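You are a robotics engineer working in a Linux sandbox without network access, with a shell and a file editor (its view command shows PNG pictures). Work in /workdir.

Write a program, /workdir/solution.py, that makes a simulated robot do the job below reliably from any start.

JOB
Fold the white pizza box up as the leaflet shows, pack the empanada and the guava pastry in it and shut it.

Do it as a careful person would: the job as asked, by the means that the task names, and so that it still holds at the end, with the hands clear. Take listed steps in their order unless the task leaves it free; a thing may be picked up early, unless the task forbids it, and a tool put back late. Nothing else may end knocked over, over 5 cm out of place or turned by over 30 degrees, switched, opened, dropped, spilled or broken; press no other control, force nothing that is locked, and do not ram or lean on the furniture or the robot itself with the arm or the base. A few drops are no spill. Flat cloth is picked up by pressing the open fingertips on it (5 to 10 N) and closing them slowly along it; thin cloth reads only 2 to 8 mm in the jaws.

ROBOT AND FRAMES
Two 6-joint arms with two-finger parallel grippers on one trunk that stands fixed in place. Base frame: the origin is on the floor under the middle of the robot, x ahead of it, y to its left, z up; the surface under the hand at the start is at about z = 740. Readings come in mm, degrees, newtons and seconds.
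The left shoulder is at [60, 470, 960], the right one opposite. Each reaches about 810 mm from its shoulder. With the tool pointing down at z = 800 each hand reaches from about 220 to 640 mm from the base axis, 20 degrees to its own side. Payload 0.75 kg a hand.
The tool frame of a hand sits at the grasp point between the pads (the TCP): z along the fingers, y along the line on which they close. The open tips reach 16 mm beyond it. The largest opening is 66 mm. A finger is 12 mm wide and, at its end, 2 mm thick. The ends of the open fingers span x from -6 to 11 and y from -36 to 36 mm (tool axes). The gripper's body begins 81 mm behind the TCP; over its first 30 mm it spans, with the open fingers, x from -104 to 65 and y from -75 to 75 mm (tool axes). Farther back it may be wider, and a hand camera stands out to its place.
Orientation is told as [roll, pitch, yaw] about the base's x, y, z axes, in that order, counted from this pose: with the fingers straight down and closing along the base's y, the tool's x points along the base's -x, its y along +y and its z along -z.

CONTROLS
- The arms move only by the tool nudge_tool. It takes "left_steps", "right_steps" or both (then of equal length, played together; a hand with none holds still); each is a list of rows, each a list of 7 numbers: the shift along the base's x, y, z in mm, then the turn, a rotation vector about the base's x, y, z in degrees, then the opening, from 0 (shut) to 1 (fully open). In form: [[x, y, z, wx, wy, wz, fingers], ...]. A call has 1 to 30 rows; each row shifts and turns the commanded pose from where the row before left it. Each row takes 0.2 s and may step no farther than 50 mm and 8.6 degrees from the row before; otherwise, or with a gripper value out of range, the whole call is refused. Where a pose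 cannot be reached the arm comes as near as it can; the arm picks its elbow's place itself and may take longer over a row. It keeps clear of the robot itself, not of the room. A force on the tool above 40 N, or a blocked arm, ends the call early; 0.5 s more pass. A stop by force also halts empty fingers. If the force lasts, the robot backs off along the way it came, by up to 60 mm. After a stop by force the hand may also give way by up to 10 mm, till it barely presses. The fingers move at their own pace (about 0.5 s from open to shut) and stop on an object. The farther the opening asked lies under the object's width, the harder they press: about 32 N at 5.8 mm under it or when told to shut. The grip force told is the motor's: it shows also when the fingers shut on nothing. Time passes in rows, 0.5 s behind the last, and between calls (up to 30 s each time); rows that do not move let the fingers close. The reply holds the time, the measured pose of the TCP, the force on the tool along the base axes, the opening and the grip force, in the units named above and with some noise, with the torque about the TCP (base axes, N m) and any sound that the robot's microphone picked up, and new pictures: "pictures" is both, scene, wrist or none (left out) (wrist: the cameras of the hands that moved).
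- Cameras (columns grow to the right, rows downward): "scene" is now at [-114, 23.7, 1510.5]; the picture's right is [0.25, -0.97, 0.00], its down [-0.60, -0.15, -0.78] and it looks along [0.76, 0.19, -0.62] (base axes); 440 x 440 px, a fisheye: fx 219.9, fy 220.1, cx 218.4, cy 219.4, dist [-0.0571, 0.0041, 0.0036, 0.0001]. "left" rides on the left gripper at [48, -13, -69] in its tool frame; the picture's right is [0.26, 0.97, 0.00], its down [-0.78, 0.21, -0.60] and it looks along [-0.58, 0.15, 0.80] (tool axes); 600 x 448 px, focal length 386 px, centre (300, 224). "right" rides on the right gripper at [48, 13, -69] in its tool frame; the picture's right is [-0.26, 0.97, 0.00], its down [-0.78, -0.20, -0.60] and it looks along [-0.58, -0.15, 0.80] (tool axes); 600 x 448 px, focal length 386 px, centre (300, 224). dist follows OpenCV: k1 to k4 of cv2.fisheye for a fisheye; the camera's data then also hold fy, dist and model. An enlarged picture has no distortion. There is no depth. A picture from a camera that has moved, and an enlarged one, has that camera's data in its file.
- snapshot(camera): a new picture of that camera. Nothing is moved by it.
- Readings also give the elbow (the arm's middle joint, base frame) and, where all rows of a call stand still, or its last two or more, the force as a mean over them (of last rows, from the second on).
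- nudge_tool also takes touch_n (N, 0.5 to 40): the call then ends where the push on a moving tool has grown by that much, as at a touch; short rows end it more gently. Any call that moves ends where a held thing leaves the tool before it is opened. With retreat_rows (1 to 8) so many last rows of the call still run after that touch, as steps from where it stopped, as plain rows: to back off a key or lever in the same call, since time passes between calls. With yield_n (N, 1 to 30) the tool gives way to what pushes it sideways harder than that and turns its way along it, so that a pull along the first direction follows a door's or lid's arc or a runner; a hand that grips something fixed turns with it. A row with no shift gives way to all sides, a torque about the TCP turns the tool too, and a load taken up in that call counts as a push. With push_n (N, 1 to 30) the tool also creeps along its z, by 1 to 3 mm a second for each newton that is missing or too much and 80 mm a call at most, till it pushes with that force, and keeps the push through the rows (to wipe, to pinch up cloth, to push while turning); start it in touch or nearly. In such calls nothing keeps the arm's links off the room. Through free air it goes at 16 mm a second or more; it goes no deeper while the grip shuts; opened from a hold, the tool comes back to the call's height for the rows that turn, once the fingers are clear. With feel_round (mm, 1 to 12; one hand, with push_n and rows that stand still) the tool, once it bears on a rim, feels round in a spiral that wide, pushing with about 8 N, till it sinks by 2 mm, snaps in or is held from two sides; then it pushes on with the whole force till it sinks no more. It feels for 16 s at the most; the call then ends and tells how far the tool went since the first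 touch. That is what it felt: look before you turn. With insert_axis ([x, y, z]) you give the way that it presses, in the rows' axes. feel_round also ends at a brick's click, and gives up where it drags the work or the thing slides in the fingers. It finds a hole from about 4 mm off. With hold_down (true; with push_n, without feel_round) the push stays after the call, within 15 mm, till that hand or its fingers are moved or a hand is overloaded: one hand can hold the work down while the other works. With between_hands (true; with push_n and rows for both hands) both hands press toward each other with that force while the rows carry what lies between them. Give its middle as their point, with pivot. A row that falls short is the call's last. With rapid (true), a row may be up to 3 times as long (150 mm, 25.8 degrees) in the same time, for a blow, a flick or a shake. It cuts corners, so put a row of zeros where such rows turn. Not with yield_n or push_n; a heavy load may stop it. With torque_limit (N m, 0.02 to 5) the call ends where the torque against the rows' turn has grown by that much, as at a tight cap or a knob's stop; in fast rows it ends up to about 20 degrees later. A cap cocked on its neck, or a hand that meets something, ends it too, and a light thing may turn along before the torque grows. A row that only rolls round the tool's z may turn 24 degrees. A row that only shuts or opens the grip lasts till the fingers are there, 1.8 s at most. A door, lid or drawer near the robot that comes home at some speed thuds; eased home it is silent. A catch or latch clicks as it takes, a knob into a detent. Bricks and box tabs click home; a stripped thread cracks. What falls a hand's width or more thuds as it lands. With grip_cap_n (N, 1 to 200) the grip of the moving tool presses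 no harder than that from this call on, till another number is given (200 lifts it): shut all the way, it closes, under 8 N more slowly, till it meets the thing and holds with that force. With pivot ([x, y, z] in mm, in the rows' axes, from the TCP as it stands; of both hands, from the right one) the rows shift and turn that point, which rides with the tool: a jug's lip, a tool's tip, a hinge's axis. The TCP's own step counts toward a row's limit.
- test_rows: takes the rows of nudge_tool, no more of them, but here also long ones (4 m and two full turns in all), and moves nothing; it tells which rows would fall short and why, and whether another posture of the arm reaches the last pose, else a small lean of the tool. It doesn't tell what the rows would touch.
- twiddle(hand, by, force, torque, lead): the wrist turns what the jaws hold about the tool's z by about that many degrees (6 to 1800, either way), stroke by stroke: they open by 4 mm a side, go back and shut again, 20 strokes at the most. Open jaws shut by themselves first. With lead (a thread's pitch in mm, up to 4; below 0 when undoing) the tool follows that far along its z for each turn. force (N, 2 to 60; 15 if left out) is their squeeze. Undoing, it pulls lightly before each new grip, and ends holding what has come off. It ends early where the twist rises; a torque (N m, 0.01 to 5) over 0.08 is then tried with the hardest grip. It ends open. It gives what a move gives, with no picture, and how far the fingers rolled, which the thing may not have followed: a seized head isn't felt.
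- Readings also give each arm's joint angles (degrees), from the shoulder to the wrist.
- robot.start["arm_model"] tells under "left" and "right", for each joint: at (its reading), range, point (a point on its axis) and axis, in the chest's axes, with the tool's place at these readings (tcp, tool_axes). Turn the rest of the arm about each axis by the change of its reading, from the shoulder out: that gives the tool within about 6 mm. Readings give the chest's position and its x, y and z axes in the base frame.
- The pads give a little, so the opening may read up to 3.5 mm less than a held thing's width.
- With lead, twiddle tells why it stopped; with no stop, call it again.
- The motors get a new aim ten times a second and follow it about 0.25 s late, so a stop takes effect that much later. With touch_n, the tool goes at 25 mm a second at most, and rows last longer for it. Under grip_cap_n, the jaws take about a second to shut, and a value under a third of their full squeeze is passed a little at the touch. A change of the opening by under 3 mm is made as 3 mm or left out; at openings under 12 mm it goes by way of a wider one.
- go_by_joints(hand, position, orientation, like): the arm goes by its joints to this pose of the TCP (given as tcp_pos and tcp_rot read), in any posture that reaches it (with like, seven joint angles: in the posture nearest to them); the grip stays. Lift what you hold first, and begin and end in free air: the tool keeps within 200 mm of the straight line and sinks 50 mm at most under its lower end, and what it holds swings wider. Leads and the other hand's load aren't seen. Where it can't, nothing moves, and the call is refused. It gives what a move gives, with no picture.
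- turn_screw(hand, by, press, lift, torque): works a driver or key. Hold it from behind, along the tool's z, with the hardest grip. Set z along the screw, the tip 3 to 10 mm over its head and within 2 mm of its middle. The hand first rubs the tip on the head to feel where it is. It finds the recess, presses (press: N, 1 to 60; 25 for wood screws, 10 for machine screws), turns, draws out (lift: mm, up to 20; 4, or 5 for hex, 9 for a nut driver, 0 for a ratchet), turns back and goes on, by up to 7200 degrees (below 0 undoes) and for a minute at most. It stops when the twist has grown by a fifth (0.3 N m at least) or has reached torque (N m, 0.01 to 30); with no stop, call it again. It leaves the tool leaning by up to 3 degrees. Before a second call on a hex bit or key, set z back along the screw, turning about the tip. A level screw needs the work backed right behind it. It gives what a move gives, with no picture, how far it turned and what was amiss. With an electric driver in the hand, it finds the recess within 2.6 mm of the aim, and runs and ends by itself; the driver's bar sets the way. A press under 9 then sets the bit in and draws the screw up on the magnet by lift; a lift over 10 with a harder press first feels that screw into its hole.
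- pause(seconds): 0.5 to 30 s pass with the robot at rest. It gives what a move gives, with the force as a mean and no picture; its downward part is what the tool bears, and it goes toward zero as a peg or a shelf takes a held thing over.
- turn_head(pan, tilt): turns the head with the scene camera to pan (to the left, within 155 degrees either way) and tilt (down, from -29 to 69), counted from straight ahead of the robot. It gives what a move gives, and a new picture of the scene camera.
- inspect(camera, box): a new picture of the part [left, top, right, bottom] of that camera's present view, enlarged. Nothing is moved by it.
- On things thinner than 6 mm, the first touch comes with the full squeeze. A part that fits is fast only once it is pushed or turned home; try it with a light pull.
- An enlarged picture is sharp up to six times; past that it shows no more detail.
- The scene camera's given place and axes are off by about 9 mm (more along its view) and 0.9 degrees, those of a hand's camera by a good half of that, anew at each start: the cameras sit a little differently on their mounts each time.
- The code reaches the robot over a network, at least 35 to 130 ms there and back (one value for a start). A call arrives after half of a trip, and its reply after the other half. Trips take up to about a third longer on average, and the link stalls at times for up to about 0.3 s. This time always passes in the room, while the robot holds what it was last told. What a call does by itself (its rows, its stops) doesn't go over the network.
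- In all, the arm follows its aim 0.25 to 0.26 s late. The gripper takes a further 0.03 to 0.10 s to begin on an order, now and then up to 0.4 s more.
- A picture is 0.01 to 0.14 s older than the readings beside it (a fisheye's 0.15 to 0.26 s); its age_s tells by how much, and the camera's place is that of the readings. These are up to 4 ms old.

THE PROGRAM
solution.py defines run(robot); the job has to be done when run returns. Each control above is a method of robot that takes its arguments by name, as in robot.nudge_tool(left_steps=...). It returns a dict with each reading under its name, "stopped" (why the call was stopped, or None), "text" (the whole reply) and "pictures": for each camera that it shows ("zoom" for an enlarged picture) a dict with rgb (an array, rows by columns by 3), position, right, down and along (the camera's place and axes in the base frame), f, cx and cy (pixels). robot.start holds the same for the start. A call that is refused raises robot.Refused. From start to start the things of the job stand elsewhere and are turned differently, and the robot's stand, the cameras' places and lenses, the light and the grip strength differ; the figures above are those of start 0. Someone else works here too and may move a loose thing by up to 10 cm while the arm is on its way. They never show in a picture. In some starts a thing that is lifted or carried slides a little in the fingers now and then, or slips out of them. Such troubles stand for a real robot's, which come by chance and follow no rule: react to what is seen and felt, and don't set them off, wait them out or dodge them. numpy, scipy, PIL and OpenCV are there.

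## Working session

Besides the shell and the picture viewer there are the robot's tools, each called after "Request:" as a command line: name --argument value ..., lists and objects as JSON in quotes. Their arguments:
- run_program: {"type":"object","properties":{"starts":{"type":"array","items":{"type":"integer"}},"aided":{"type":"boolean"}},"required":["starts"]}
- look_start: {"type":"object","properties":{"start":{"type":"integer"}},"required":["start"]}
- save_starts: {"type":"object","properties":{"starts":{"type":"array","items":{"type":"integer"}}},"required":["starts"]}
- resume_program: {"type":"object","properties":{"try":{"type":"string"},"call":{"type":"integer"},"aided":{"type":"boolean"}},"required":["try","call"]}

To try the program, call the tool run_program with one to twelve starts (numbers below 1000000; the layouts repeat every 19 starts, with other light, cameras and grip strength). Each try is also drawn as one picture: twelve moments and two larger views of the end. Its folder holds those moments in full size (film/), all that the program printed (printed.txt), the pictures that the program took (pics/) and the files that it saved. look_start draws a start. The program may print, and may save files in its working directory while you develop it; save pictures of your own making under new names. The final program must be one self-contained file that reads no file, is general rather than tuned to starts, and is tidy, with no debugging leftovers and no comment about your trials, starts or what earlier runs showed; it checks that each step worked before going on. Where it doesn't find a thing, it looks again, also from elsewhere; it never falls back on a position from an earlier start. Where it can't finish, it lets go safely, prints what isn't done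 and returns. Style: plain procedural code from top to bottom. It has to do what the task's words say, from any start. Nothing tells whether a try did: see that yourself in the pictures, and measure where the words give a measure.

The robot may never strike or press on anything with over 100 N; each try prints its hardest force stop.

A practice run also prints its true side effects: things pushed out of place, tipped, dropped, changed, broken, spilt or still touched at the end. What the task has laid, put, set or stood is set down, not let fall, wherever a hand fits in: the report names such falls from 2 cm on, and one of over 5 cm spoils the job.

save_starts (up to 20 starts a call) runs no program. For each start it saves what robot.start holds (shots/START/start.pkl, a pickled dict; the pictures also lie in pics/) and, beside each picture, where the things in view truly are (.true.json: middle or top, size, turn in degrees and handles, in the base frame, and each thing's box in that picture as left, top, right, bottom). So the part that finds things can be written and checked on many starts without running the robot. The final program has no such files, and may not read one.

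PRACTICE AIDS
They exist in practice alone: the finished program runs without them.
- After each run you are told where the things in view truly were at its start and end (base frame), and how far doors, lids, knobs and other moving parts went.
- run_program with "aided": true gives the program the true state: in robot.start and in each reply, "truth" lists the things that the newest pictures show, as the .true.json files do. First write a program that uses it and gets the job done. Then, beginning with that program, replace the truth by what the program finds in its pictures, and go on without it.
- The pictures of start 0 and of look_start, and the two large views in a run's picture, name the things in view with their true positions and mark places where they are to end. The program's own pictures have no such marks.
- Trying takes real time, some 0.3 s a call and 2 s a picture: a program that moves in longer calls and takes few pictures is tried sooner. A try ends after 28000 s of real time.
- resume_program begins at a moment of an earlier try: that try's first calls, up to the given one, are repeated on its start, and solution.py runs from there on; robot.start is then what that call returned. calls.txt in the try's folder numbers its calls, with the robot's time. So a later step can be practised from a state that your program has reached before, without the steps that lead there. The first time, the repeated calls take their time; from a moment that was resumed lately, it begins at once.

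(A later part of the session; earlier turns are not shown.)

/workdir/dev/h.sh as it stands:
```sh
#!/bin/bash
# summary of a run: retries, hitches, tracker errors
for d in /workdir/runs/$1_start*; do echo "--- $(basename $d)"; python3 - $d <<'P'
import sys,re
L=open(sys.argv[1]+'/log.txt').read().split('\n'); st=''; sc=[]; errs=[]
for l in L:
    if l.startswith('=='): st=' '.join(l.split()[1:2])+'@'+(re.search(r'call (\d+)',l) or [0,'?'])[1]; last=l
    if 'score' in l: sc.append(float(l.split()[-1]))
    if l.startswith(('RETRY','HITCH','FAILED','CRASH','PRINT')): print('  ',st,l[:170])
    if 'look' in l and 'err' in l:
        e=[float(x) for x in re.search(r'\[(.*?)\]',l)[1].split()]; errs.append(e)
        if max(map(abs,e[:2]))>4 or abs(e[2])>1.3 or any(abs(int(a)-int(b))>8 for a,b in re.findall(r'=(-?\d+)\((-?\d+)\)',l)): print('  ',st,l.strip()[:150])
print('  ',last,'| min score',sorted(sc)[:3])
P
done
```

```bash
cd /workdir; dev/h.sh 105 | cut -c1-220
```

```text
--- 105_start110
   9@129 look look_again:2 err [-0.1  1.8 -0. ] RFE=73(82)
   19@273 look is_shut:4 err [1.2 1.  0.6] LW=79(88)
   == END call 295 t 639.40 07:00:55 | min score [0.12, 0.17, 0.17]
--- 105_start111
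   19@296 look shut_lid:25 err [0.1 0.6 0.3] LBE=77(89) FLAP=66(72) RW=41(88)
   19@296 look is_shut:4 err [-2.3  0.5 -0.3] LBE=80(89) LW=74(88) RBE=80(90) RW=46(88)
   == END call 320 t 689.40 07:03:10 | min score [0.14, 0.21, 0.22]
--- 105_start112
   == END call 298 t 664.00 07:01:28 | min score [0.16, 0.17, 0.18]
--- 105_start113
   15@214 look fold_wing:14 err [ 0.3 -0.7 -0.5] FLAP=3(-11)
   == END call 284 t 612.90 07:00:28 | min score [0.15, 0.15, 0.16]
--- 105_start114
   17@242 HITCH pack the empanada pack:23 stopped in row 4 (right hand): the held thing left the tool; the commanded pose is now the measured one
   17@242 RETRY pack the empanada
   17@242 HITCH pack the empanada pack:18 the empanada has been moved
   17@242 RETRY pack the empanada
   17@242 HITCH pack the empanada pack:31 stopped in row 13 (right hand): the held thing left the tool; the commanded pose is now the measured one
   17@242 RETRY pack the empanada
   17@242 HITCH pack the empanada pack:23 stopped in row 4 (right hand): the held thing left the tool; the commanded pose is now the measured one
   17@242 FAILED pack the empanada
   == 17 pack the empanada call 242 t 558.90 cpu 43.35 06:57:37 | min score [0.17, 0.21, 0.22]
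--- 105_start115
   == END call 276 t 601.70 06:59:45 | min score [0.19, 0.2, 0.21]
--- 105_start116
   19@276 look is_shut:4 err [0.9 6.4 0.2] BW=95(88) LID=87(94) LW=80(88)
   == END call 296 t 661.10 07:01:00 | min score [0.17, 0.19, 0.2]
--- 105_start117
   6@89 look fold_back_ea:11 err [ 0.6  1.2 -0. ] RFE=92(83)
   7@96 look look_again:2 err [0.7 0.4 0.2] RFE=93(83)
   8@110 look look_again:2 err [0.9 0.9 0.2] RFE=92(83)
   8@110 look crease_ridge:18 err [0.9 1.4 0.1] RFE=93(83)
   19@255 look is_shut:4 err [1.3 1.  0.2] LW=79(88)
   == END call 275 t 626.00 07:00:41 | min score [0.14, 0.18, 0.19]
--- 105_start118
   19@263 look shut_lid:25 err [-0.6  5.8  0.7] BW=88(82) LID=58(63)
   19@263 look is_shut:4 err [1.4 2.  0.4] RBE=82(90) LW=78(89) LBE=81(89)
   == END call 285 t 620.40 07:00:55 | min score [0.17, 0.18, 0.18]
--- 105_start121
   5@86 look fold_back_ea:11 err [-0.5 -0.1  0. ] RFE=92(83)
   6@96 look fold_back_ea:11 err [-0.5  0.4  0.2] RFE=92(83)
   7@103 look look_again:2 err [-0.4 -0.6  0.2] RFE=93(83)
   7@103 look raise_front:15 err [-0.  -0.1  0.1] RFE=94(83)
   8@117 look look_again:2 err [0.3 0.3 0.1] RFE=94(83)
   8@117 look crease_ridge:18 err [-0.4  0.7  0. ] RFE=94(83)
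   9@132 look look_again:2 err [-0.4  1.1 -0.1] LBE=61(55) RFE=91(82)
   18@243 RETRY pack the guava pastry
   18@243 HITCH pack the guava pastry pack:36 the pastry is not to be seen
   18@243 RETRY pack the guava pastry
   18@243 HITCH pack the guava pastry let_go:9 the pastry is not to be seen
   18@243 RETRY pack the guava pastry
   18@243 HITCH pack the guava pastry let_go:9 the pastry is not to be seen
   18@243 FAILED pack the guava pastry
   == 18 pack the guava pastry call 243 t 547.90 cpu 41.18 06:57:01 | min score [0.19, 0.19, 0.21]
--- 105_start124
   9@129 look look_again:2 err [0.2 1.8 0. ] RFE=74(83)
   18@257 HITCH pack the guava pastry pack:18 the pastry has been moved
   18@257 RETRY pack the guava pastry
   == END call 305 t 659.20 07:01:22 | min score [0.2, 0.2, 0.2]
--- 105_start128
   2@46 look fold_wall:16 err [-1.7 -1.9  0.3] LS=60(91) LBE=-20(-29)
   2@46 RETRY fold the near side wall
   2@46 look dev_run:10 err [-1.3 -1.5  0.4] LS=60(91)
   2@46 look slide:11 err [-2.5 -2.   0.3] LS=60(91)
   2@46 look look_again:2 err [-1.2 -1.7  0.4] LS=59(91) LFE=3(-29)
   3@85 look look_again:2 err [-2.4 -0.7  0. ] LFE=88(-28)
   12@216 HITCH loosen the lid loosen_lid:7 stopped in row 2 (left hand): the force on the tool passed its limit at 40 N (the readings are from after the stop); the commanded pose 
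   12@216 RETRY loosen the lid
   19@310 look is_shut:4 err [-1.2  1.1 -0.3] LBE=80(89) RBE=80(89)
   == END call 338 t 752.20 07:05:11 | min score [0.11, 0.13, 0.14]
```

```bash
cd /workdir/src; wc -l *.py; cat e_job.py
```

```text
   194 a_base.py
    45 b_food.py
    34 b_model.py
   182 c_cam.py
   118 d_track.py
    94 dry.py
   513 e_job.py
     2 ed.py
    88 final.py
     8 t_1.py
    14 t_2.py
    12 t_3.py
    20 t_4.py
     7 t_5.py
    23 t_food.py
     5 t_lib.py
    21 t_margin.py
    10 t_show.py
    47 t_track.py
   103 z_dev.py
  1540 total
'## Holding and sliding the box'
def press(hand,u,v,force,R,over=70):
    """The way down to pressing on the card with the shut fingertips."""
    return [raised(hand,over)]+[at((u,v,z),R) for z in(over,22,7)]+[at((u,v,CARD),R,push=(0,0,-force*f)) for f in(.4,.8,1)]
def look_again():
    """Looks where a hand has nudged the box; it is a hitch if the box has gone much farther."""
    before=S.box; look()
    if np.linalg.norm((S.box-before)*[1,1,1.5])>18: raise Hitch('the box has been moved')
def pin(hand,u,v,force,R):
    """Holds the box down with a hand, unless it does so there already, and looks where that has left the box."""
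    goal=S.arm[hand].goal
    if not goal.push.any() or np.linalg.norm(tip(hand)[:2]-[u,v])>9 or np.linalg.norm(turn_vector(R@goal.R.T))>9:
        way=press(hand,u,v,force,R); excess=hurry(**{hand:way})[hand+'_wrist_force'][2]-force-5
        if excess>2: go(**{hand:way[-1]._replace(push=np.array([0,0,min(excess-force,-2)]))})
        look_again()
def braced(hand,force):
    """The holding hand's goal, leaning against a sideways force."""
    goal=S.arm[hand].goal; return goal._replace(push=goal.push*[0,0,1]+S.axes@force)
def holding_card(hand): return S.reply[hand+'_grip_width']>.9
def step_back(*hands,height=75):
    """Takes hands up and out of the view."""
    hurry(**{hand:aside(hand,height) for hand in hands})
    for hand in hands:
        if np.linalg.norm(lag(hand))>10: jump(hand,*S.arm[hand].goal[:2])
def foothold(hand,way):
    """Where and how a hand can best press on the card to drag it along a way; None if it can't.

    It keeps off the creases, in which a fingertip could wedge.
    """
    flat,rolled=S.fold['front']<15,S.rolled; yaw=way[-1][2]
    if hand=='left':
        R=upright(15,90,0) if flat or rolled else tilted(3,-26)
        rows=(115,*range(10,71,15),*range(160,260,15)) if flat else [42] if not rolled else range(175,260,15) if lid_height()<9 else []
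    else:
        R=upright(25,90+yaw,yaw-90*rolled); rows=(-112,-160) if flat else (-14,-29) if rolled and not S.packed else []
    def cost(point):
        tips=[placed(place,[*point,0]) for place in way]
        spans=np.array([reach(hand,p-16*R[:,2],R) for p in tips]); x=np.array(tips)[:,0]
        return 10*np.maximum(0,[spans-570,(320 if flat else 270)-spans,275-x,x-450]).max()+np.hypot(point[0],point[1]-rows[0])
    points=[(u,v) for u in(range(-60,61,15) if flat else(-15,0,15)) for v in rows]
    best=min(points,key=cost,default=None)
    if best and reach(hand,on_box(*best,0)-16*R[:,2],R)<598: return best,R
def stages(target): return np.linspace(S.box,target,2+int(abs(target[2]-S.box[2])/12))
def drag(target,*hands):
    """Hands that press on the card draw it to a place; they lean into its friction and make up for their lag."""
    way=stages(target); feet={hand:tip(hand) for hand in hands}; goals={hand:[] for hand in hands}
    for before,place in zip(way,way[1:]):
        set_box(place)
        for hand,foot in feet.items():
            goal=S.arm[hand].goal; shift=placed(place,foot)-placed(before,foot)
            push=goal.push-.45*goal.push[2]*shift/max(np.linalg.norm(shift),4)
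            goals[hand]+=[goal._replace(p=placed(p,foot)-goal.R@goal.point,push=push) for p in(before,place)]
    go(step=12,**goals)
    ends={hand:way[-1] for hand,way in goals.items()}
    leads={hand:S.axes@(feet[hand]-tip(hand))-13*end.push/end.push[2] for hand,end in ends.items()}
    go(least=2,**{hand:end._replace(p=end.p+leads[hand]*[1,1,0]) for hand,end in ends.items()})
    go(**{hand:end._replace(push=end.push*[0,0,1]) for hand,end in ends.items()})
def clear_place(x):
    """A place for the blank, this far from the robot, that is in easy reach and clear of the baking sheet."""
    food=survey_food()
    if len(food)<2: return np.array([x,175,0])
    a,b=(place[:2] for place in food.values())
    sheet=around([*(a+b)/2,bearing(*(a-b))],(-110,110),(-75,75))[[0,1,3,2],:2].astype(np.float32)
    def cost(place):
        overlap=max(cv2.pointPolygonTest(sheet,point[:2].tolist(),True) for point in placed(place,RIM[RIM[:,1]<-120]))
        return 5*max(0,overlap+10)+place[1]-2*place[2]
    return np.array(min(([x,y,yaw] for y in range(145,201,5) for yaw in(0,-5,-10)),key=cost))
def slide(target,slack=1):
    """Drags the box to a place under the fingertips; it takes both hands to turn it."""
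    S.place=target
    for attempt in range(6):
        feet={hand:foot for hand in SIDE if (foot:=foothold(hand,stages(target)))}
        way=np.array(target if len(feet)==2 else [*target[:2],S.box[2]]); miss=way-S.box
        if not feet or max(np.hypot(*miss[:2])/8,abs(miss[2])/3)<slack+attempt/6: return
        idle=[hand for hand in SIDE if hand not in feet and S.arm[hand].goal.push.any()]
        if idle: step_back(*idle)
        hurry(**{hand:press(hand,*point,7,R) for hand,(point,R) in feet.items()})
        drag(way,*feet)
        step_back(*feet); look()
    raise Hitch('the box does not slide to its place')
def get_ready():
    """Finds the blank, draws it to where both hands reach it, and calibrates on it."""
    S.head=np.zeros(6)
    for arm in S.arm.values(): arm.offset=arm.mount=np.zeros(6)
    for hand,s in SIDE.items(): jump(hand,[300,-430*s,1000],upright(0,0,30*s))
    find_blank(); S.found_x=max(S.found_x,S.box[0]); slide(clear_place(350),3)
    S.calibrated=calibrate()
    return S.calibrated
'## Side walls and ears'
def blade(heading,roll,along):
    """For the edge that faces a heading: a function that places the outer finger of the open hand, and that heading."""
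    outward=rz(heading)[:,0]
    def place(r,z,out=0,up=0,lean=12,grip=1):
        R=aim(lean,heading+180,roll)
        return at(rz(heading)@[r,along,z],R,grip,np.sign(R[:,1]@S.axes@outward),outward*out+[0,0,up])
    return place,outward
def curve(place,crease,level=0):
    """A function that places the finger on an arc round a crease, pushing toward it and along the arc."""
    def arc(angle,r,inward=0,onward=0,**how):
        c,s=cos_sin(angle); return place(crease+r*c,level+.5+r*s,-inward*c-onward*s,onward*c,**how)
    return arc
def touch_down(place,r):
    """Lands the left fingertip on the table and tells at what height it has met that."""
    hurry(left=[raised('left',75),place(r,75,lean=6),place(r,20,lean=6)])
    way=[place(r,4,lean=6)]
    for z in(.5,-1.5,-3.5,-5.5):
        if go(left=way+[place(r,z,0,-4,lean=6)],step=10)['left_wrist_force'][2]>7.5: break
        way=[]
    return tip('left')[2]
def scoop(place,outward):
    """Bends a flat side wall up by pushing on its cut edge, and then gets the left fingertip under it."""
    force=15+S.attempt; give=.4*force; edge,length=129,47.5
    level=touch_down(place,edge+9); down=-1.5-S.attempt
    go(left=[place(edge,level,-5,down,lean=6),place(edge-give,level,-force,down,lean=4)],right=braced('right',outward*give),least=3)
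    arc=curve(place,edge-give-length,level-.5)
    go(left=[arc(a,length-2*min(1,a/12),force,3.6*min(1,a/14),lean=2) for a in(3,8,14,22,29)],step=2.5)
    r,z=tip('left')@outward,min(tip('left')[2]-level,.7*length)
    go(left=[place(max(r+12,edge),level+z*.8,lean=6),place(edge+7,level+7,lean=20),place(edge+6,level,0,-3,lean=20)],step=10)
    edge=np.clip(r-np.sqrt(length**2-z**2)+length,edge-7,edge)
    go(left=place(edge-4,level,-8,-.5,lean=20),least=3)
    return curve(place,min(edge,tip('left')@outward+1)-length,level)
def fold_wall(side):
    """Raises a side wall and presses it far over for a while, so that it springs back to about upright."""
    name='wall',side
    slide(clear_place(333 if side==FAR else np.clip(S.found_x,405,426)))
    pin('right',5,-48,20,tilted(5-5*side,42))
    place,outward=blade(90-90*side,-90,8 if side==FAR else -12)
    if S.fold[name]<20:
        arc=scoop(place,outward)
        go(left=[arc(a,r,8,2,lean=20) for a,r in((10,45),(20,43.5),(32,42.5),(45,42))],step=4.5)
    else:
        arc=curve(place,81.5); angle=np.clip(S.fold[name]-30,2,50)
        hurry(left=[place(135,75,lean=20),arc(angle,58,lean=20),arc(angle,42,lean=20)])
    over=[arc(a,36,0,push,lean=20,grip=.5) for a,push in((100,3),(120,4),(135,6),(145,7))]
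    go(left=[arc(60,38,2,lean=20),arc(80,36,lean=20)]+over,right=braced('right',NONE),step=9,rest=2)
    wait(8)
    go(left=[arc(130,36,lean=20,grip=.5),arc(100,38,lean=20,grip=.5),arc(60,42,grip=.5),place(112,70,grip=.5)])
    step_back('left','right'); look({name:84}|{(ear,side):S.fold[ear,side] if S.attempt else -8 for ear in('front ear','back ear')})
    return S.fold[name]>76
def ear_arc(side,end,R,grip=0):
    """A function that places the fingers beside an ear (`end`: -1 front, 1 back) that is folded in by an angle."""
    def arc(angle,z=45,r=35):
        c,s=cos_sin(angle); return at((side*(83.5-r*s),end*(83.5+r*c),z),R,grip,depth=25)
    return arc
def fold_front_ear(side):
    """The left fingers back the wall while the right ones sweep its front ear in."""
    name='front ear',side
    if side==FAR: slide(clear_place(340))
    pin('left',65 if side==FAR else -68,40,12,tilted(3,-16))
    def leaning(lean): return ear_arc(side,-1,tilted(15 if side==FAR else 0,lean))
    arc=leaning(22+np.clip(reach('right',*leaning(22)(125)[:2])-574,0,30)/3)
    hurry(right=[raised('right',70),arc(-55,95,46),arc(-55,45,46)])
    go(right=[arc(a) for a in(-25,0,20,50,75,95,112,124-4*side+3*S.attempt)],step=14,rest=2)
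    wait(7)
    go(right=[arc(100),arc(80,50),arc(60,70),arc(45,95)])
    step_back('left','right'); look({name:87})
    return S.fold[name]>81-4*S.attempt
def fold_back_ear(side):
    """The left hand takes a back ear from above and turns it in."""
    name='back ear',side
    pin('right',0,-120,15,tilted(0,25))
    def grip(angle,opening,z=47): return ear_arc(side,1,aim(0,0,side*(angle-90)),opening)(angle,z,30)
    start=S.fold[name]
    hurry(left=[grip(start,.7,100),grip(start,.7)])
    go(left=grip(start,0),rest=2)
    go(left=[grip(a,0) for a in np.linspace(start,108,6)[1:]],swing=8,rest=4)
    go(left=[grip(85,0),grip(62,0)],swing=8)
    go(left=grip(62,.6),rest=1)
    step_back('left'); look({name:58})
    return S.fold[name]>40
'## The front wall, which rolls over the ears'
WORK_PLACE=[331,80,2]
ROLLED={name:90 for group in FOLD_GROUPS[:5] for name in group}
def ray(angle):
    c,s=cos_sin(angle); return np.array([-c,s])
def on_front(wall,along,out=1.5):
    """(v, z) of a point on the outside of the front wall when that is raised by an angle."""
    return [-86.3,CARD/2]+along*ray(wall)+out*ray(wall-90)
def on_inner(wall,curl,along,out=1.5):
    """The same for the inner wall, which is curled over by a further angle."""
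    return on_front(wall,48.2,0)+6.5*ray(wall+curl/2)+along*ray(wall+curl)+out*ray(wall+curl-90)
def prong(point,lean,push=(0,0),gap=66,finger=-1,u=0):
    """The right hand's goal with its outer (-1) or inner (1) fingertip at a point (v, z)."""
    return at((u,*point),aim(lean,90),gap/66,finger,(0,*push))
def hold_behind():
    """The left hand holds the floor down while the right one works on the front wall."""
    pin('left',0,42,14,tilted(3,-26))
def lane():
    """Where along the inner wall's edge a finger can lie low without touching the food before it."""
    pieces=[in_box(name,place) for name,place in survey_food().items()]
    spans=[points[points[:,1]>-300,0] for points in pieces if points[:,1].max()>-268]
    return max(range(-50,51,5),key=lambda u:min([28]+[max(span.min()-u,u-span.max()) for span in spans])-abs(u)/50)
def front_is_up(): return S.fold['front']+2*S.fold['ridge']>32
def raise_front():
    """The left hand lifts the box by its far wall, so that a right finger gets under the front wall and raises it."""
    if front_is_up(): return True
    step_back('right'); u=lane(); lean=90-S.fold['wall',FAR]
    def grip(z,opening,tilt=0,force=0): return at((81.5+22*np.tan(np.radians(lean)),5,z),aim(lean+tilt,180,-90),opening,push=(0,0,-force))
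    hurry(left=[raised('left',90),grip(90,.5),grip(62,.5)],right=[prong((-202,z),45,u=u) for z in(75,25)]); look_again()
    go(left=grip(22,.5),right=prong((-202,7),45,u=u),step=12)
    go(left=grip(22,0),rest=2)
    if not holding_card('left'): raise Hitch('the far wall is not in the jaws')
    go(left=grip(46,0,4),step=8)
    go(right=prong((-168,7),45,u=u),step=10)
    go(left=[grip(30,0),grip(22,0,0,3),grip(22,0,0,8)],right=[prong(on_front(wall,along),45,u=u*share) for wall,along,share in((14,80,1),(22,68,.6),(32,56,0))],step=10)
    go(right=[prong(on_front(wall,along),45,-3*ray(wall-90)) for wall,along in((45,50),(60,46),(75,44),(85,44))],step=10,rest=4)
    go(right=[prong(point,45) for point in(on_front(60,43),(-135,28),(-195,60),(-215,110))],step=20)
    go(left=grip(24,.5),rest=1)
    step_back('left','right'); look({'front':41,'ridge':2})
    return front_is_up()
def crease_ridge():
    """Takes the inner wall so deep that the pads keep its own crease straight, and twists it up round the ridge's."""
    if not raise_front(): return False
    hold_behind()
    def grip(wall,total,opening=0,back=2.5,push=0):
        return at((0,*on_front(wall,48.2,0)+back*ray(total)),aim(90-total,90),opening,push=(0,0,-push))
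    wall=S.fold['front']; total=np.clip(wall+2*S.fold['ridge'],45,90)
    hurry(right=[raised('right',110),grip(wall,total,.6,70)]); go(right=grip(wall,total,.6),step=12)
    go(right=grip(wall,total),rest=3)
    if not holding_card('right'): raise Hitch('the inner wall is not in the jaws')
    most=max(angle for angle in range(80,113) if angle==80 or reach('right',*grip(2,angle)[:2])<588)
    go(right=[grip(wall*(1-f)+2*f,total*(1-f)+most*f,push=5*f) for f in np.linspace(.2,1,5)],rest=2)
    wait(5)
    go(right=[grip(18,75),grip(36,82)])
    go(right=grip(36,82,.5),rest=1)
    go(right=[prong((-150,28),20),prong((-150,10),45),prong(on_front(8,43,2.5),45)],step=15,swing=8)
    go(right=[prong(on_front(wall,43,2.5),45,-4*ray(wall-90)) for wall in(20,32,45,60,75,85)],step=10,rest=4)
    go(right=[prong(on_front(60,43),45),prong((-135,28),45),prong((-180,73),45)],step=20)
    step_back('right'); look({'front':41,'ridge':29})
    return S.fold['front']>25 and 2*S.fold['ridge']>35
def is_rolled():
    """A front wall that stays upright is held by its tabs, and it holds the side walls and their ears square."""
    if S.fold['front']>80:
        S.rolled=True; S.fold|=ROLLED; look()
    return S.rolled
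def roll_front():
    """Rolls the inner wall down over the ears and clamps it to the front wall until its tabs click into the floor."""
    if is_rolled(): return True
    slide(WORK_PLACE); hold_behind()
    def poke(wall,curl,force,out=1.5): return prong(on_inner(wall,curl,25,out),30,-force*ray(wall+curl-90),50,1)
< truncated lines 263-298 >
..."
    name='back ear',side
    hold_floor()
    arc=ear_arc(side,1,tilted(3 if side==FAR else -5,-22)); start=min(25,S.fold[name]-32)
    hurry(left=[raised('left',70),arc(start,95,42),arc(start,45,42)])
    go(left=[arc(a) for a in(50,75,95,110,122)],step=14,rest=2)
    wait(7)
    go(left=[arc(95),arc(65),arc(45),arc(45,95)])
    step_back('left'); look({name:92})
    return S.fold[name]>84
def lid_frame(wall,bend):
    """A point on the lid's crease and the lid's axes, when the back wall and the lid are folded by these angles."""
    return np.array([0,86.3,CARD/2])+rx(wall)@[0,47.7,0],rx(wall+bend)
def gripping(frame,crease,out,angle,inset,slant,opening,back,flip):
    """A grip on a panel that is folded by an angle round a crease of the lid; `out` points to its edge when flat."""
    origin,A=frame; out=np.array(out,float); line=np.cross(out,[0,0,1]); panel=A@turn(line*angle); c,s=cos_sin(slant)
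    z=-(out*c+abs(line)*s); y=np.array([0,0,-flip])
    return at(origin+A@crease+panel@(out*inset-z*back),S.axes@panel@np.c_[np.cross(y,z),y,z],opening)
def flap_grip(wall,bend,angle=0,opening=0,back=0): return gripping(lid_frame(wall,bend),[0,162,0],[0,1,0],angle,14,0,opening,back,1)
def loosen_lid():
    """Bends the flat lid up so that it stays clear of the table: a closing finger pushes on the flap's edge and lifts it."""
    if lid_height()>25: return True
    hold_floor()
    place,outward=blade(90,0,0)
    touch_down(place,342); arm=S.arm['left']; grip=.6-.04*S.attempt
    stay('left'); arm.heading*=0
    go(left=arm.goal._replace(grip=grip,point=place(0,0,grip=grip).point),rest=2)
    arc=curve(place,tip('left')@outward-200.5)
    go(left=[arc(a,r,force+S.attempt,lean=lean,grip=grip) for a,r,force,lean in((1,200,6,6),(4,200,6,6),(10,199.5,6,8),(18,199,6,12),(27,198,5,16),(36,197,4,20),(44,197,3,26))],step=14,rest=5)
    go(left=[arc(30,200,lean=28,grip=grip),arc(16,204,lean=35,grip=grip),place(352,25,lean=45,grip=grip)],step=20)
    hurry(left=place(352,110,lean=45)); look({'lid':12})
    return lid_height()>14
def raise_back():
    """Takes the lid by its flap and raises the back wall with it."""
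    hold_floor()
    wall,bend,height=S.fold['back'],S.fold['lid'],lid_height()
    if height<75:
        place,_=blade(90,0,0); low=max(5,height-30); wall,bend=4,34
        hurry(left=[raised('left',110),place(352,110,lean=45),place(352,low+15,lean=45)])
        go(left=[place(346,low,lean=50),place(312,low,lean=52),place(308,low+18,lean=56),flap_grip(4,30,0,1)],step=14,swing=8)
    else:
        hurry(left=[raised('left',height+60),flap_grip(wall,bend,0,1,70),flap_grip(wall,bend,0,1)])
    go(left=flap_grip(wall,bend),rest=2)
    go(left=[flap_grip(*x) for x in((12,50),(22,70),(26,88))],swing=8,rest=10)
    go(left=[flap_grip(*x) for x in((50,62),(75,40),(90,29))],swing=8)
    wait(5)
    go(left=[flap_grip(72,33),flap_grip(50,37)])
    go(left=flap_grip(50,37,0,1),rest=2)
    go(left=flap_grip(50,37,0,1,60))
    step_back('left',height=290); look({'back':42,'lid':36})
    return S.fold['back']>25 and S.fold['back']+S.fold['lid']>62
def fold_wing(side):
    """Takes a wing of the lid by its end and twists it far over, so that it springs back to square."""
    name='wing',side
    hold_floor()
    frame=lid_frame(S.fold['back'],S.fold['lid']); start=S.fold[name]
    def grip(angle,opening,back=0): return gripping(frame,[77.5*side,133,0],[side,0,0],angle,24,62 if side==FAR else 64,opening,back,side)
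    opening=1 if start<45 else .5
    hurry(left=[raised('left',290),grip(start,opening,65)])
    go(left=grip(start,opening))
    go(left=grip(start,0),rest=2)
    go(left=[grip(a,0) for a in np.linspace(start,160+2*S.attempt,8)[1:]],swing=8,rest=2)
    wait(7)
    go(left=grip(156,.2),rest=1)
    go(left=[grip(angle,.25,back) for angle,back in((145,10),(120,22),(98,40),(94,65))],swing=8)
    step_back('left',height=290); look({name:88})
    return S.fold[name]>83
def fold_flap():
    """Takes the flap and bends it over while the lid is laid back, which leaves the box open for packing."""
    hold_front() if S.packed else hold_floor()
    wall,bend=S.fold['back'],S.fold['lid']; start=min(S.fold['flap'],118-wall-bend)
    def grip(share,angle,opening,back=0): return flap_grip(wall*share,8+(bend-8)*share,angle,opening,back)
    hurry(left=[raised('left',290),grip(1,start,1,60)])
    go(left=grip(1,start,1))
    go(left=grip(1,start,0),rest=2)
    go(left=[grip(share,max(start,125*(1-share)),0) for share in(.8,.6,.4,.2,0)],swing=8,rest=2)
    wait(5)
    wall,bend=40,24
    go(left=[grip(share,angle,0) for share,angle in((.15,100),(.3,80),(.42,72))],swing=8)
    go(left=grip(.42,72,.3),rest=1)
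    go(left=grip(.42,72,.3,70))
    step_back('left',height=200)
    if S.packed: leave_front()
    step_back('right'); look({'back':10,'lid':21,'flap':69})
    return S.fold['flap']>50
'## Packing'
def survey_food(wanted=tuple(FOOD)):
    """Looks for the food: on the right of the table, then all over it, and then with the head turned elsewhere."""
    food={}; right,middle,whole=((250,660),(-430,-20)),((220,560),(-120,300)),((200,720),(-520,520))
    for view,patch in[(S.home,right),(S.home,middle),(S.home,whole)]+[(view,whole) for view in VIEWS[1:]]:
        turn_head(view)
        for name,(place,_) in find_food(true_camera(head_picture(around(NONE,*patch)))).items(): food.setdefault(name,place)
        if all(name in food for name in wanted): break
    turn_head(S.home)
    return food
def in_box(name,place):
    """The points of a piece that lies at a place, on the box's axes."""
    return (placed(place,FOOD[name])-on_box(0,0,0))@S.axes
def is_packed(name,place): return (abs(in_box(name,place)[:,:2]-[0,2])<69).all()
def food_grip(name,place):
    """The tool's axes for taking a piece across its width, and the way that its length points, to the left."""
    heading=(place[2]+30)%180-30; straight=np.sign(np.cos(np.radians(place[2]-heading)))
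    usual=3*straight if name=='empanada' else 0
    def axes(cant): return rz(heading)@rx(-cant)@upright(17,0,0)
    cant=min(usual+np.array([0,4,-4,8,-8,12,-12]),key=lambda c:abs(c-usual)+max(0,reach('right',placed(place,[0,0,25]),axes(c))-585))
    return axes(cant),heading
def lies_at(name,place,picture):
    """Whether the orange in a hand camera's picture fills the outline that the piece has at a place."""
    camera=true_camera(picture); outline=np.zeros_like(picture['dark'])
    cv2.fillConvexPoly(outline,cv2.convexHull(project(camera,placed(place,FOOD[name]+[0,0,4])).astype(np.int32)),1)
    warm=warmth(picture); clear=picture['dark']==0
    inside,about=warm[(outline>0)&clear],warm[(cv2.dilate(outline,np.ones((81,81)))>outline)&clear]
    level=np.percentile(about,30)+.4; note('   lies',(inside>level).mean(),(about>level).mean())
    return (inside>level).mean()-(about>level).mean()>.65-.15*S.attempt
def pack(name):
    """Takes a piece gently by its sides, carries it low to the box and sets it down on its side of the floor."""
    food=survey_food((name,))
    if name not in food: raise Hitch(f'the {name} is not to be seen')
    place=food[name]
    if S.attempt>1 and is_packed(name,place):
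        S.packed[name]=place; return True
    for attempt in range(3):
        R,heading=food_grip(name,place)
        above=free(placed(place,[0,0,15])-R@[-50,0,135],R)
        reply=hurry(right=above,rest=1,pictures='wrist')
        seen=find_food(true_camera(hand_picture('right',reply)))
        if name not in seen: raise Hitch(f'the {name} is not where it was')
        moved=np.linalg.norm(seen[name][0][:2]-place[:2]); place=seen[name][0]; note(name,food[name],seen[name])
        if moved<20: break
    R,heading=food_grip(name,place); low=33*abs(R[2,1])+1.5
    def over(place,R,z,opening,force=0): return Goal(placed(place,[0,0,z+low])-R@[3.4,0,16],R,opening,np.array([0,0,-force]),np.array([3.4,0,16]))
    go(right=over(place,R,55,1))
    reply=go(right=over(place,R,32,1),step=12,rest=1,pictures='wrist')
    if not lies_at(name,place,hand_picture('right',reply)): raise Hitch(f'the {name} has been moved')
    go(right=[over(place,R,12,1),over(place,R,4,1,1)],step=5,rest=1)
    go(right=over(place,R,4,0,1),rest=9,grip_cap_n=5)
    if not 40<S.reply['right_grip_width']<62: raise Hitch(f'the {name} is not in the jaws')
    go(right=[over(place,R,14,0),over(place,R,40,0)],step=8); look()
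    spin=S.box[2]+90-heading; turned=rz(spin)@R
    if name=='empanada': u=33*np.sign(np.cos(np.radians(place[2]-heading)))
    else:
        other=in_box('empanada',S.packed['empanada'])[:,0]; side=-np.sign(other.mean())
        u=side*np.clip((side*other).max()+38,24,34)
    def at_box(v,z,opening=0,force=0): return over(on_box(u,v,0).tolist()[:2]+[0],turned,z,opening,force)
    rise=[at_box(-170,40),at_box(-150,62)] if in_box(name,place)[:,1].max()<-92 else [over(place,R,60,0)]
    go(right=rise+[at_box(2,62)],step=25)
    go(right=[at_box(2,12),at_box(2,CARD,0,1)],step=8,rest=1)
    opening=min(.94,(S.reply['right_grip_width']+10)/66)
    go(right=at_box(2,CARD+1,opening),rest=2,grip_cap_n=200)
    go(right=at_box(2,60,opening),step=12)
    step_back('right'); look()
    seen=find_food(true_camera(head_picture(around(S.box,(-100,130),(-110,110)))),CARD); note(seen)
    if name not in seen: return False
    S.packed[name]=seen[name][0]
    return is_packed(name,seen[name][0])
'## Shutting'
def is_shut():
    """The box is shut if the food does not show and the lid lies flat on an upright back wall."""
    patches=orange_patches(true_camera(head_picture(around(S.box,(-100,130),(-110,110)))))
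    hidden=not any(np.linalg.norm(middle-on_box(0,0,15))<70 for _,middle in patches)
    look({'back':88,'lid':92,'flap':88} if hidden else {'back':48,'lid':38,'flap':72})
    return hidden and S.fold['back']>80 and S.fold['back']+S.fold['lid']>172
def shut_lid():
    """The left hand pushes the back wall up and the lid down; the right one holds the box, then tucks the flap in."""
    if S.attempt and is_shut(): return True
    if S.attempt and (S.fold['flap']<63 or S.fold['lid']>42) and not fold_flap(): return False
    def outside(wall,bend,along,clear=0):
        origin,A=lid_frame(wall,bend); return origin+A@[0,along,-2.5-clear],A[:,2]
    def shove(wall,bend,along,lean,clear=0,force=0):
        point,normal=outside(wall,bend,along,clear); return at(point,aim(lean,-90),push=normal*force)
    def heave(wall,gap=0,height=42): return at([0,86.3,CARD/2]+rx(wall)@[0,height,-2],aim(63,-90),gap/66,1,rx(wall)@[0,0,wall/18])
    def clasp(bend,force=4,behind=4,wall=90):
        low=[0,86.3,CARD/2]+rx(wall)@[0,30,-2]
        along=min(np.arange(30,70,.25),key=lambda r:abs(np.linalg.norm(outside(wall,bend,r)[0]-low)-66))
        point,normal=outside(wall,bend,along); across=point-low
        return at(point,aim(bearing(-across[1],across[2]),-90),1,-1,normal*force-[0,behind,0])
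    def tuck(bend,flap,along=18,force=0,clear=0):
        origin,A=lid_frame(90,bend); point=origin+A@([0,162,0]+rx(flap)@[0,along,-2.5-clear])
        return prong(point[1:],26,(force,0),38)
    wall,bend=S.fold['back'],S.fold['lid']
    behind=[at((0,330,190),aim(55,-90)),shove(wall,bend,200,60,45),shove(wall,bend,140,60,35)]
    hold_front(left=[raised('left',190)]+behind)
    pushes=[shove(w,max(b,bend),along,62,force=1) for w,b,along in((22,26,128),(32,35,80),(36,36,40),(42,35,8)) if w>wall+8]
    go(left=pushes+[heave(max(wall,52)),heave(70),heave(88),heave(88,33),heave(88,66,37)],right=straddle(-75,46,10,3),step=12)
    go(left=[clasp(max(38,bend),wall=88)]+[clasp(b) for b in(44,52,58) if b>bend],right=straddle(-75,46,10,6),step=7)
    go(left=clasp(59,0,0),right=straddle(-75,46,5),least=2)
    leave_front()
    S.fold['back']=87; look({'lid':53})
    bend=S.fold['lid']+S.fold['back']-90; flap=S.fold['flap']
    go(right=tuck(bend,flap,clear=22),step=20)
    go(right=[tuck(bend,flap+5),tuck(bend+4,88,18,1),tuck(64,97,18,3)],left=[clasp(bend,2,1),clasp(bend+4,3,4),clasp(64,4,6)],step=8,loose=True)
    for force in(4,7,10):
        go(right=[tuck(68,102,18,force),tuck(73,104,18,force),tuck(78,104,16,force),tuck(82,100,13,force-2)],left=[clasp(68,4,6),clasp(73,5,6),clasp(78,6,6),clasp(83,6,5)],step=8,rest=1,loose=True)
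        if S.reply['left_wrist_force'][2]<12: break
        go(right=tuck(68,100,17,force),left=clasp(66,3,5),step=12,loose=True)
    else: raise Hitch('the flap does not go in')
    go(right=[tuck(82,98,12,0,15),prong((-115,110),26,gap=38)],left=clasp(84,6,1),step=14,loose=True)
    go(left=clasp(90,12,1),step=5,rest=3)
    wait(5)
    go(left=raised('left',45),step=4)
    step_back('left','right',height=130); wait(3)
    return is_shut()
'## The job'
STEPS=[('get the blank ready',get_ready),('fold the far side wall',fold_wall,FAR),('fold the near side wall',fold_wall,NEAR),
 ('fold the near front ear',fold_front_ear,NEAR),('fold the far front ear',fold_front_ear,FAR),('fold the near back ear',fold_back_ear,NEAR),('fold the far back ear',fold_back_ear,FAR),
 ('raise the front wall',raise_front),('crease its ridge',crease_ridge),('roll the front wall in',roll_front),('crease the far back ear',crease_back_ear,FAR),('crease the near back ear',crease_back_ear,NEAR),
 ('loosen the lid',loosen_lid),('raise the back wall',raise_back),('fold the near wing',fold_wing,NEAR),('fold the far wing',fold_wing,FAR),('fold the flap',fold_flap),
 ('pack the empanada',pack,'empanada'),('pack the guava pastry',pack,'pastry'),('shut the lid',shut_lid)]
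def let_go():
    """Opens what grips and draws the hands back along their fingers; one that holds the box down goes last."""
    for hand in sorted(SIDE,key=holding_card,reverse=True):
        arm=S.arm[hand]
        for attempt in range(3):
            try:
                stay(hand)
                go(grip_cap_n=200,rest=3,**{hand:arm.goal._replace(grip=1.*holding_card(hand))})
                go(step=15,**{hand:arm.goal._replace(p=arm.goal.p-50*arm.goal.R[:,2]+[0,0,10])})
                step_back(hand,height=250 if hand=='left' else 120)
                jump(hand,*arm.goal[:2])
                break
            except Hitch as hitch: print(f'While the {hand} hand let go: {hitch}')
def work(what,step,*arguments):
    """Tries a step until it has worked, four times at the most."""
    for S.attempt in range(4):
        try:
            if S.attempt and step is not get_ready: look(S.fold); slide(S.place,3)
            if step(*arguments): return True
            print(f'Could not yet {what}.')
        except(Hitch,ValueError,IndexError,cv2.error) as hitch:
            print(f'Could not yet {what}: {hitch}'); let_go()
    return False
def run(robot):
    """Works through the steps in the leaflet's order, and stops at one that cannot be done."""
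    begin(robot)
    for done,step in enumerate(STEPS):
        if not work(*step):
            let_go(); print('Not done:',', '.join(what for what,*_ in STEPS[done:])); return
    print('The box is folded, packed and shut.')
```

```bash
cd /workdir/src; cat b_food.py; cat z_dev.py
```

```text
'## Finding the food'
def food_points(name):
    """Points whose hull is the piece: x is its length, and the empanada's round side faces y."""
    if name=='pastry':
        return np.array([(i*x,j*y,z) for i in(-1,1) for j in(-1,1) for x,y,z in((45,23,2),(42,26,2),(42,20,20.5),(39,23,20.5))])
    c,s=cos_sin(np.arange(0,181,10))
    return np.vstack([np.c_[r*c,y+(r if r<55 else 56)*s,0*c+z] for r,y,z in((55,-28,1),(55,-28,5),(42,-25,13),(26,-21,19.5))])
FOOD={name:food_points(name) for name in('pastry','empanada')}
AROUND=np.array(cos_sin(np.arange(0,360,7.5)))
def on_level(camera,pixel,height):
    """The point at a height over the table that a pixel shows."""
    ray=camera['along']+((pixel[0]-camera['cx'])*camera['right']+(pixel[1]-camera['cy'])*camera['down'])/camera['f']
    return camera['position']+ray*(TABLE+height-camera['position'][2])/ray[2]
def warmth(camera):
    """How much more orange than most of the picture each pixel is."""
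    red,green,blue=np.log(cv2.GaussianBlur(camera['rgb'].astype(np.float32),(0,0),1)+12).transpose(2,0,1)
    warm=2*red-green-blue; lit=red>np.percentile(red,90)-1.3
    return np.where(lit,warm-np.median(warm[lit]),0)
def orange_patches(camera):
    """The pixels of each orange patch that is big enough for a piece of food."""
    warm=warmth(camera); seen=[]
    for level in(.8,.6,.45,.3):
        count,labels=cv2.connectedComponents(cv2.morphologyEx((warm>level).astype(np.uint8),cv2.MORPH_OPEN,np.ones((5,5))))
        for label in range(1,count):
            pixels=np.argwhere(labels==label)[:,::-1]; middle=on_level(camera,pixels.mean(0),15)
            area=len(pixels)*((middle-camera['position'])@camera['along']/camera['f'])**2
            if 1800<area<9000: seen.append((pixels,middle))
    return seen
def fit_food(camera,name,pixels,middle,floor):
    """The place (x, y, yaw) at which the piece's outline covers the patch best, and the mean misfit in mm."""
    extent=(cv2.convexHull(pixels.astype(np.int32))[:,0]@AROUND).max(0)+.5
    scale=(middle-camera['position'])@camera['along']/camera['f']
    def misfits(place): return ((project(camera,placed(place,FOOD[name]+[0,0,floor]))@AROUND).max(0)-extent)*scale
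    first=min(([*middle[:2],yaw] for yaw in range(0,360,15)),key=lambda place:misfits(place).std())
    fit=least_squares(misfits,first,loss='soft_l1',max_nfev=20)
    return fit.x,abs(fit.fun).mean()
def find_food(camera,floor=4):
    """The pieces that a picture shows, each with its place."""
    best={}
    for pixels,middle in orange_patches(camera):
        if not(190<middle[0]<720 and abs(middle[1])<480): continue
        fits={name:fit_food(camera,name,pixels,middle,floor) for name in FOOD}
        name=min(fits,key=lambda k:fits[k][1])
        if fits[name][1]<best.get(name,(0,3.))[1]: best[name]=fits[name]
    return best
import pickle,sys,glob,time,traceback,os
np.set_printoptions(precision=1,suppress=True,linewidth=220,legacy='1.25')
DRY=None; SNAP=None; ERR=None
def note(*a):
    with open('log.txt','a') as f: f.write(' '.join('%.2f'%x if isinstance(x,(float,np.floating)) else str(x) for x in a).replace('array','')+'\n')
print=lambda *a:note('PRINT',*a)
SHORT={('wall',-1):('LS','left side'),('wall',1):('RS','right side'),('back ear',-1):('LBE','left back ear'),('back ear',1):('RBE','right back ear'),('front ear',-1):('LFE','left front ear'),('front ear',1):('RFE','right front ear'),'back':('BW','back wall'),'front':('FW','front wall'),'ridge':('WT','wall top'),'inner':('IW','inner wall'),'lid':('LID','lid'),'flap':('FLAP','lid flap'),('wing',-1):('LW','left lid wing'),('wing',1):('RW','right lid wing')}
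def things(r): return {x['name']:x for x in r.get('truth') or []}
def angles(r):
    T=things(r); b=T.get('white pizza box'); new={k:T['white pizza box '+n]['now'] for k,(_,n) in SHORT.items() if 'white pizza box '+n in T}
    out=[f"{SHORT[k][0]}={v:.0f}" for k,v in new.items() if abs(v-S.shown.get(k,0))>1.5]
    S.shown.update({k:v for k,v in new.items() if abs(v-S.shown.get(k,0))>1.5}); S.true.update(new)
    for k,n in(('box','white pizza box'),('emp','empanada'),('pas','guava pastry')):
        if n in T:
            v=(*map(int,T[n]['centre']),int(T[n]['yaw']),T[n]['tilt']); S.true[k]=v
            if abs(np.subtract(v,S.shown.get(k,(0,)*5))).max()>1: out.append(f'{k}={v}'.replace(' ','')); S.shown[k]=v
    if out: note('     >',*out)
def true_folds(t): return {k:(t['ridge']+t.get('inner',0))/2 if k=='ridge' else v for k,v in t.items() if k in PANELS and k!='inner'}
def true_place(T):
    P,Q=([[0,0]],[T['white pizza box']['centre'][:2]]) if 'white pizza box' in T else ([],[])
    for n,p in(('left side',(-81.5,0)),('right side',(81.5,0)),('front wall',(0,-86.3)),('back wall',(0,86.3))):
        if 'white pizza box '+n in T: P.append(p); Q.append(T['white pizza box '+n]['pivot'][:2])
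    if len(P)<2: return None
    P,Q=np.array(P,float)@[1,1j],np.array(Q,float)@[1,1j]
    a=np.angle(((Q-Q.mean())*np.conj(P-P.mean())).sum()); c=Q.mean()-P.mean()*np.exp(1j*a)
    return np.array([c.real,c.imag,np.degrees(a)])
def save():
    pickle.dump({k:(v if k!='arm' else {h:dict(vars(a),goal=tuple(a.goal)) for h,a in v.items()}) for k,v in vars(S).items() if k not in('robot','reply','raw')},open(f'st_{S.n}.pkl','wb'))
def restore(robot):
    S.robot=robot; S.reply=robot.start; q={h:inverse(h,*read_pose(robot.start,h)) for h in SIDE}; best=[]
    for f in glob.glob('/workdir/runs/0[7-9]*/st_*.pkl')+glob.glob('/workdir/runs/[1-9]*/st_*.pkl'):
        d=pickle.load(open(f,'rb')); best.append((round(sum(abs(d['arm'][h]['q']-q[h]).max() for h in SIDE),1),-os.path.getmtime(f),f))
    miss,_,f=min(best); note('resume',f,miss); assert miss<1
    S.view=S.home=(10,55); S.calibrated=True; S.rolled=pickle.load(open(f,'rb'))['fold']['front']>80
    for k,v in pickle.load(open(f,'rb')).items():
        setattr(S,k,{h:SimpleNamespace(**dict(a,goal=Goal(*a['goal']))) for h,a in v.items()} if k=='arm' else v)
_call,_go,_calibrate,_head_picture,_hand_picture=call,go,calibrate,head_picture,hand_picture
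def call(name,**kw):
    S.n+=1; r=S.raw=_call(name,**kw)
    extra=[l for l in r.get('text','').split('\n') if l and not l.startswith(('stops so','left_','right_','t:','chest','head','left joints','right joints'))]
    if extra and name in('nudge_tool','go_by_joints','pause'): note('   text:',*[e[:230] for e in extra])
    if name!='nudge_tool': angles(r)
    return r
def caller():
    f=sys._getframe(2)
    while f.f_code.co_name in('hurry','go','step_back','head_picture'): f=f.f_back
    return f'{f.f_code.co_name[:12]}:{f.f_lineno-f.f_code.co_firstlineno}'
def go(left=None,right=None,**kw):
    tag=caller(); S.tag=tag
    try: return _go(left,right,**kw)
    finally:
        for h,w in(('left',left),('right',right)):
            if w and hasattr(S,'box') and not DRY:
                g=S.arm[h].goal; t=tip(h); f=lambda x,k=0:','.join('%.*f'%(k,y) for y in x)
                if t[2]<260: note(S.n,tag,h[0],f(t),'e',f(t-S.axes.T@(g.p+g.R@g.point-on_box(0,0,0))),'F',f(S.axes.T@np.array(S.reply[h+'_wrist_force'])),'w%.0f/%.0f'%(S.reply[h+'_grip_width'],S.reply[h+'_finger_force']))
        if not DRY: angles(S.raw)
        if SNAP and tag.startswith(SNAP[0]):
            S.n+=1; p=_head_picture(around(S.box,*SNAP[1:])+[0,0,30]); S.n-=1; cv2.imwrite(f'snap_{S.n:03d}.png',p['rgb'][...,::-1])
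def keep(kind,picture,**more):
    if not DRY: pickle.dump(dict({k:v for k,v in picture.items() if k not in('white','dark','rgb')},png=cv2.imencode('.png',picture['rgb'])[1],head=S.head,things=things(S.raw),bias=S.bias,box=getattr(S,'box',None),fold=dict(S.fold),true=dict(S.true),**more),open(f'{kind}_{S.n:03d}.pkl','wb'))
def head_picture(points):
    p=_head_picture(points); S.last=None; keep('zoom',p,tag=caller(),expected=getattr(S,'expected',None)); return p
def hand_picture(hand,reply):
    p=_hand_picture(hand,reply); keep(hand,p,offset=S.arm[hand].offset,mount=S.arm[hand].mount); return p
def calibrate():
    ok=_calibrate(); t=true_place(things(S.raw))
    if t is not None: S.bias=S.box-t; note('bias',S.bias)
    return ok
_look=globals().get('look')
def look(expected={}):
    S.expected=dict(expected)
    if DRY: S.fold.update(expected); return
    if not S.calibrated: find_blank(); return
    if _look and not USE_TRUTH: _look(expected)
    else:
        S.fold.update(expected)
        head_picture(around(S.box,(-150,190),(-215,370)))
        t=true_place(things(S.raw))
        if t is not None: set_box(t+S.bias)
        S.fold.update(true_folds(S.true))
    t=true_place(things(S.raw))
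    if ERR and list(expected)==['lid'] and S.stage==19 and not S.attempt: set_box(S.box+ERR)
    if expected or t is None: note('   seen',S.box,folds())
    if t is not None and S.bias is not None and not USE_TRUTH: note('   look',caller(),'err',S.box-S.bias-t,*[f'{SHORT[k][0]}={S.fold[k]:.0f}({v:.0f})' for k,v in true_folds(S.true).items() if abs(S.fold[k]-v)>5 and 'white pizza box '+SHORT[k][1] in things(S.raw)])
def folds(): return ' '.join(f'{SHORT[k][0]}={v:.0f}' for k,v in S.fold.items() if k in SHORT and abs(v)>4)
def dev_run(robot,first=0,last=99,tries=2,snap=None,err=None):
    global SNAP,ERR; SNAP=snap; ERR=err
    try:
        if robot.start['t']>1 or DRY and first: restore(robot); first=S.stage if first is None else first
        else: first=first or 0; S.n=0; S.true={}; S.shown={}; S.bias=None; begin(robot)
        for S.stage,(what,step,*arguments) in list(enumerate(STEPS))[first:last+1]:
            save(); note('==',S.stage,what,'call',S.n,'t',S.reply.get('t'),'cpu',time.process_time(),time.strftime('%T'))
            for S.attempt in range(tries):
                try:
                    if S.attempt: note('RETRY',what)
                    if S.attempt and step is not get_ready: look(S.fold); slide(S.place,3)
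                    if step(*arguments): break
                except Hitch as hitch: note('HITCH',what,S.tag,hitch); let_go()
            else: note('FAILED',what); return
        S.stage+=1; save(); note('== END call',S.n,'t',S.reply.get('t'),time.strftime('%T'))
    except Exception as e:
        note('CRASH',repr(e),[(f.name,f.lineno) for f in traceback.extract_tb(e.__traceback__)])
        if DRY: raise
```

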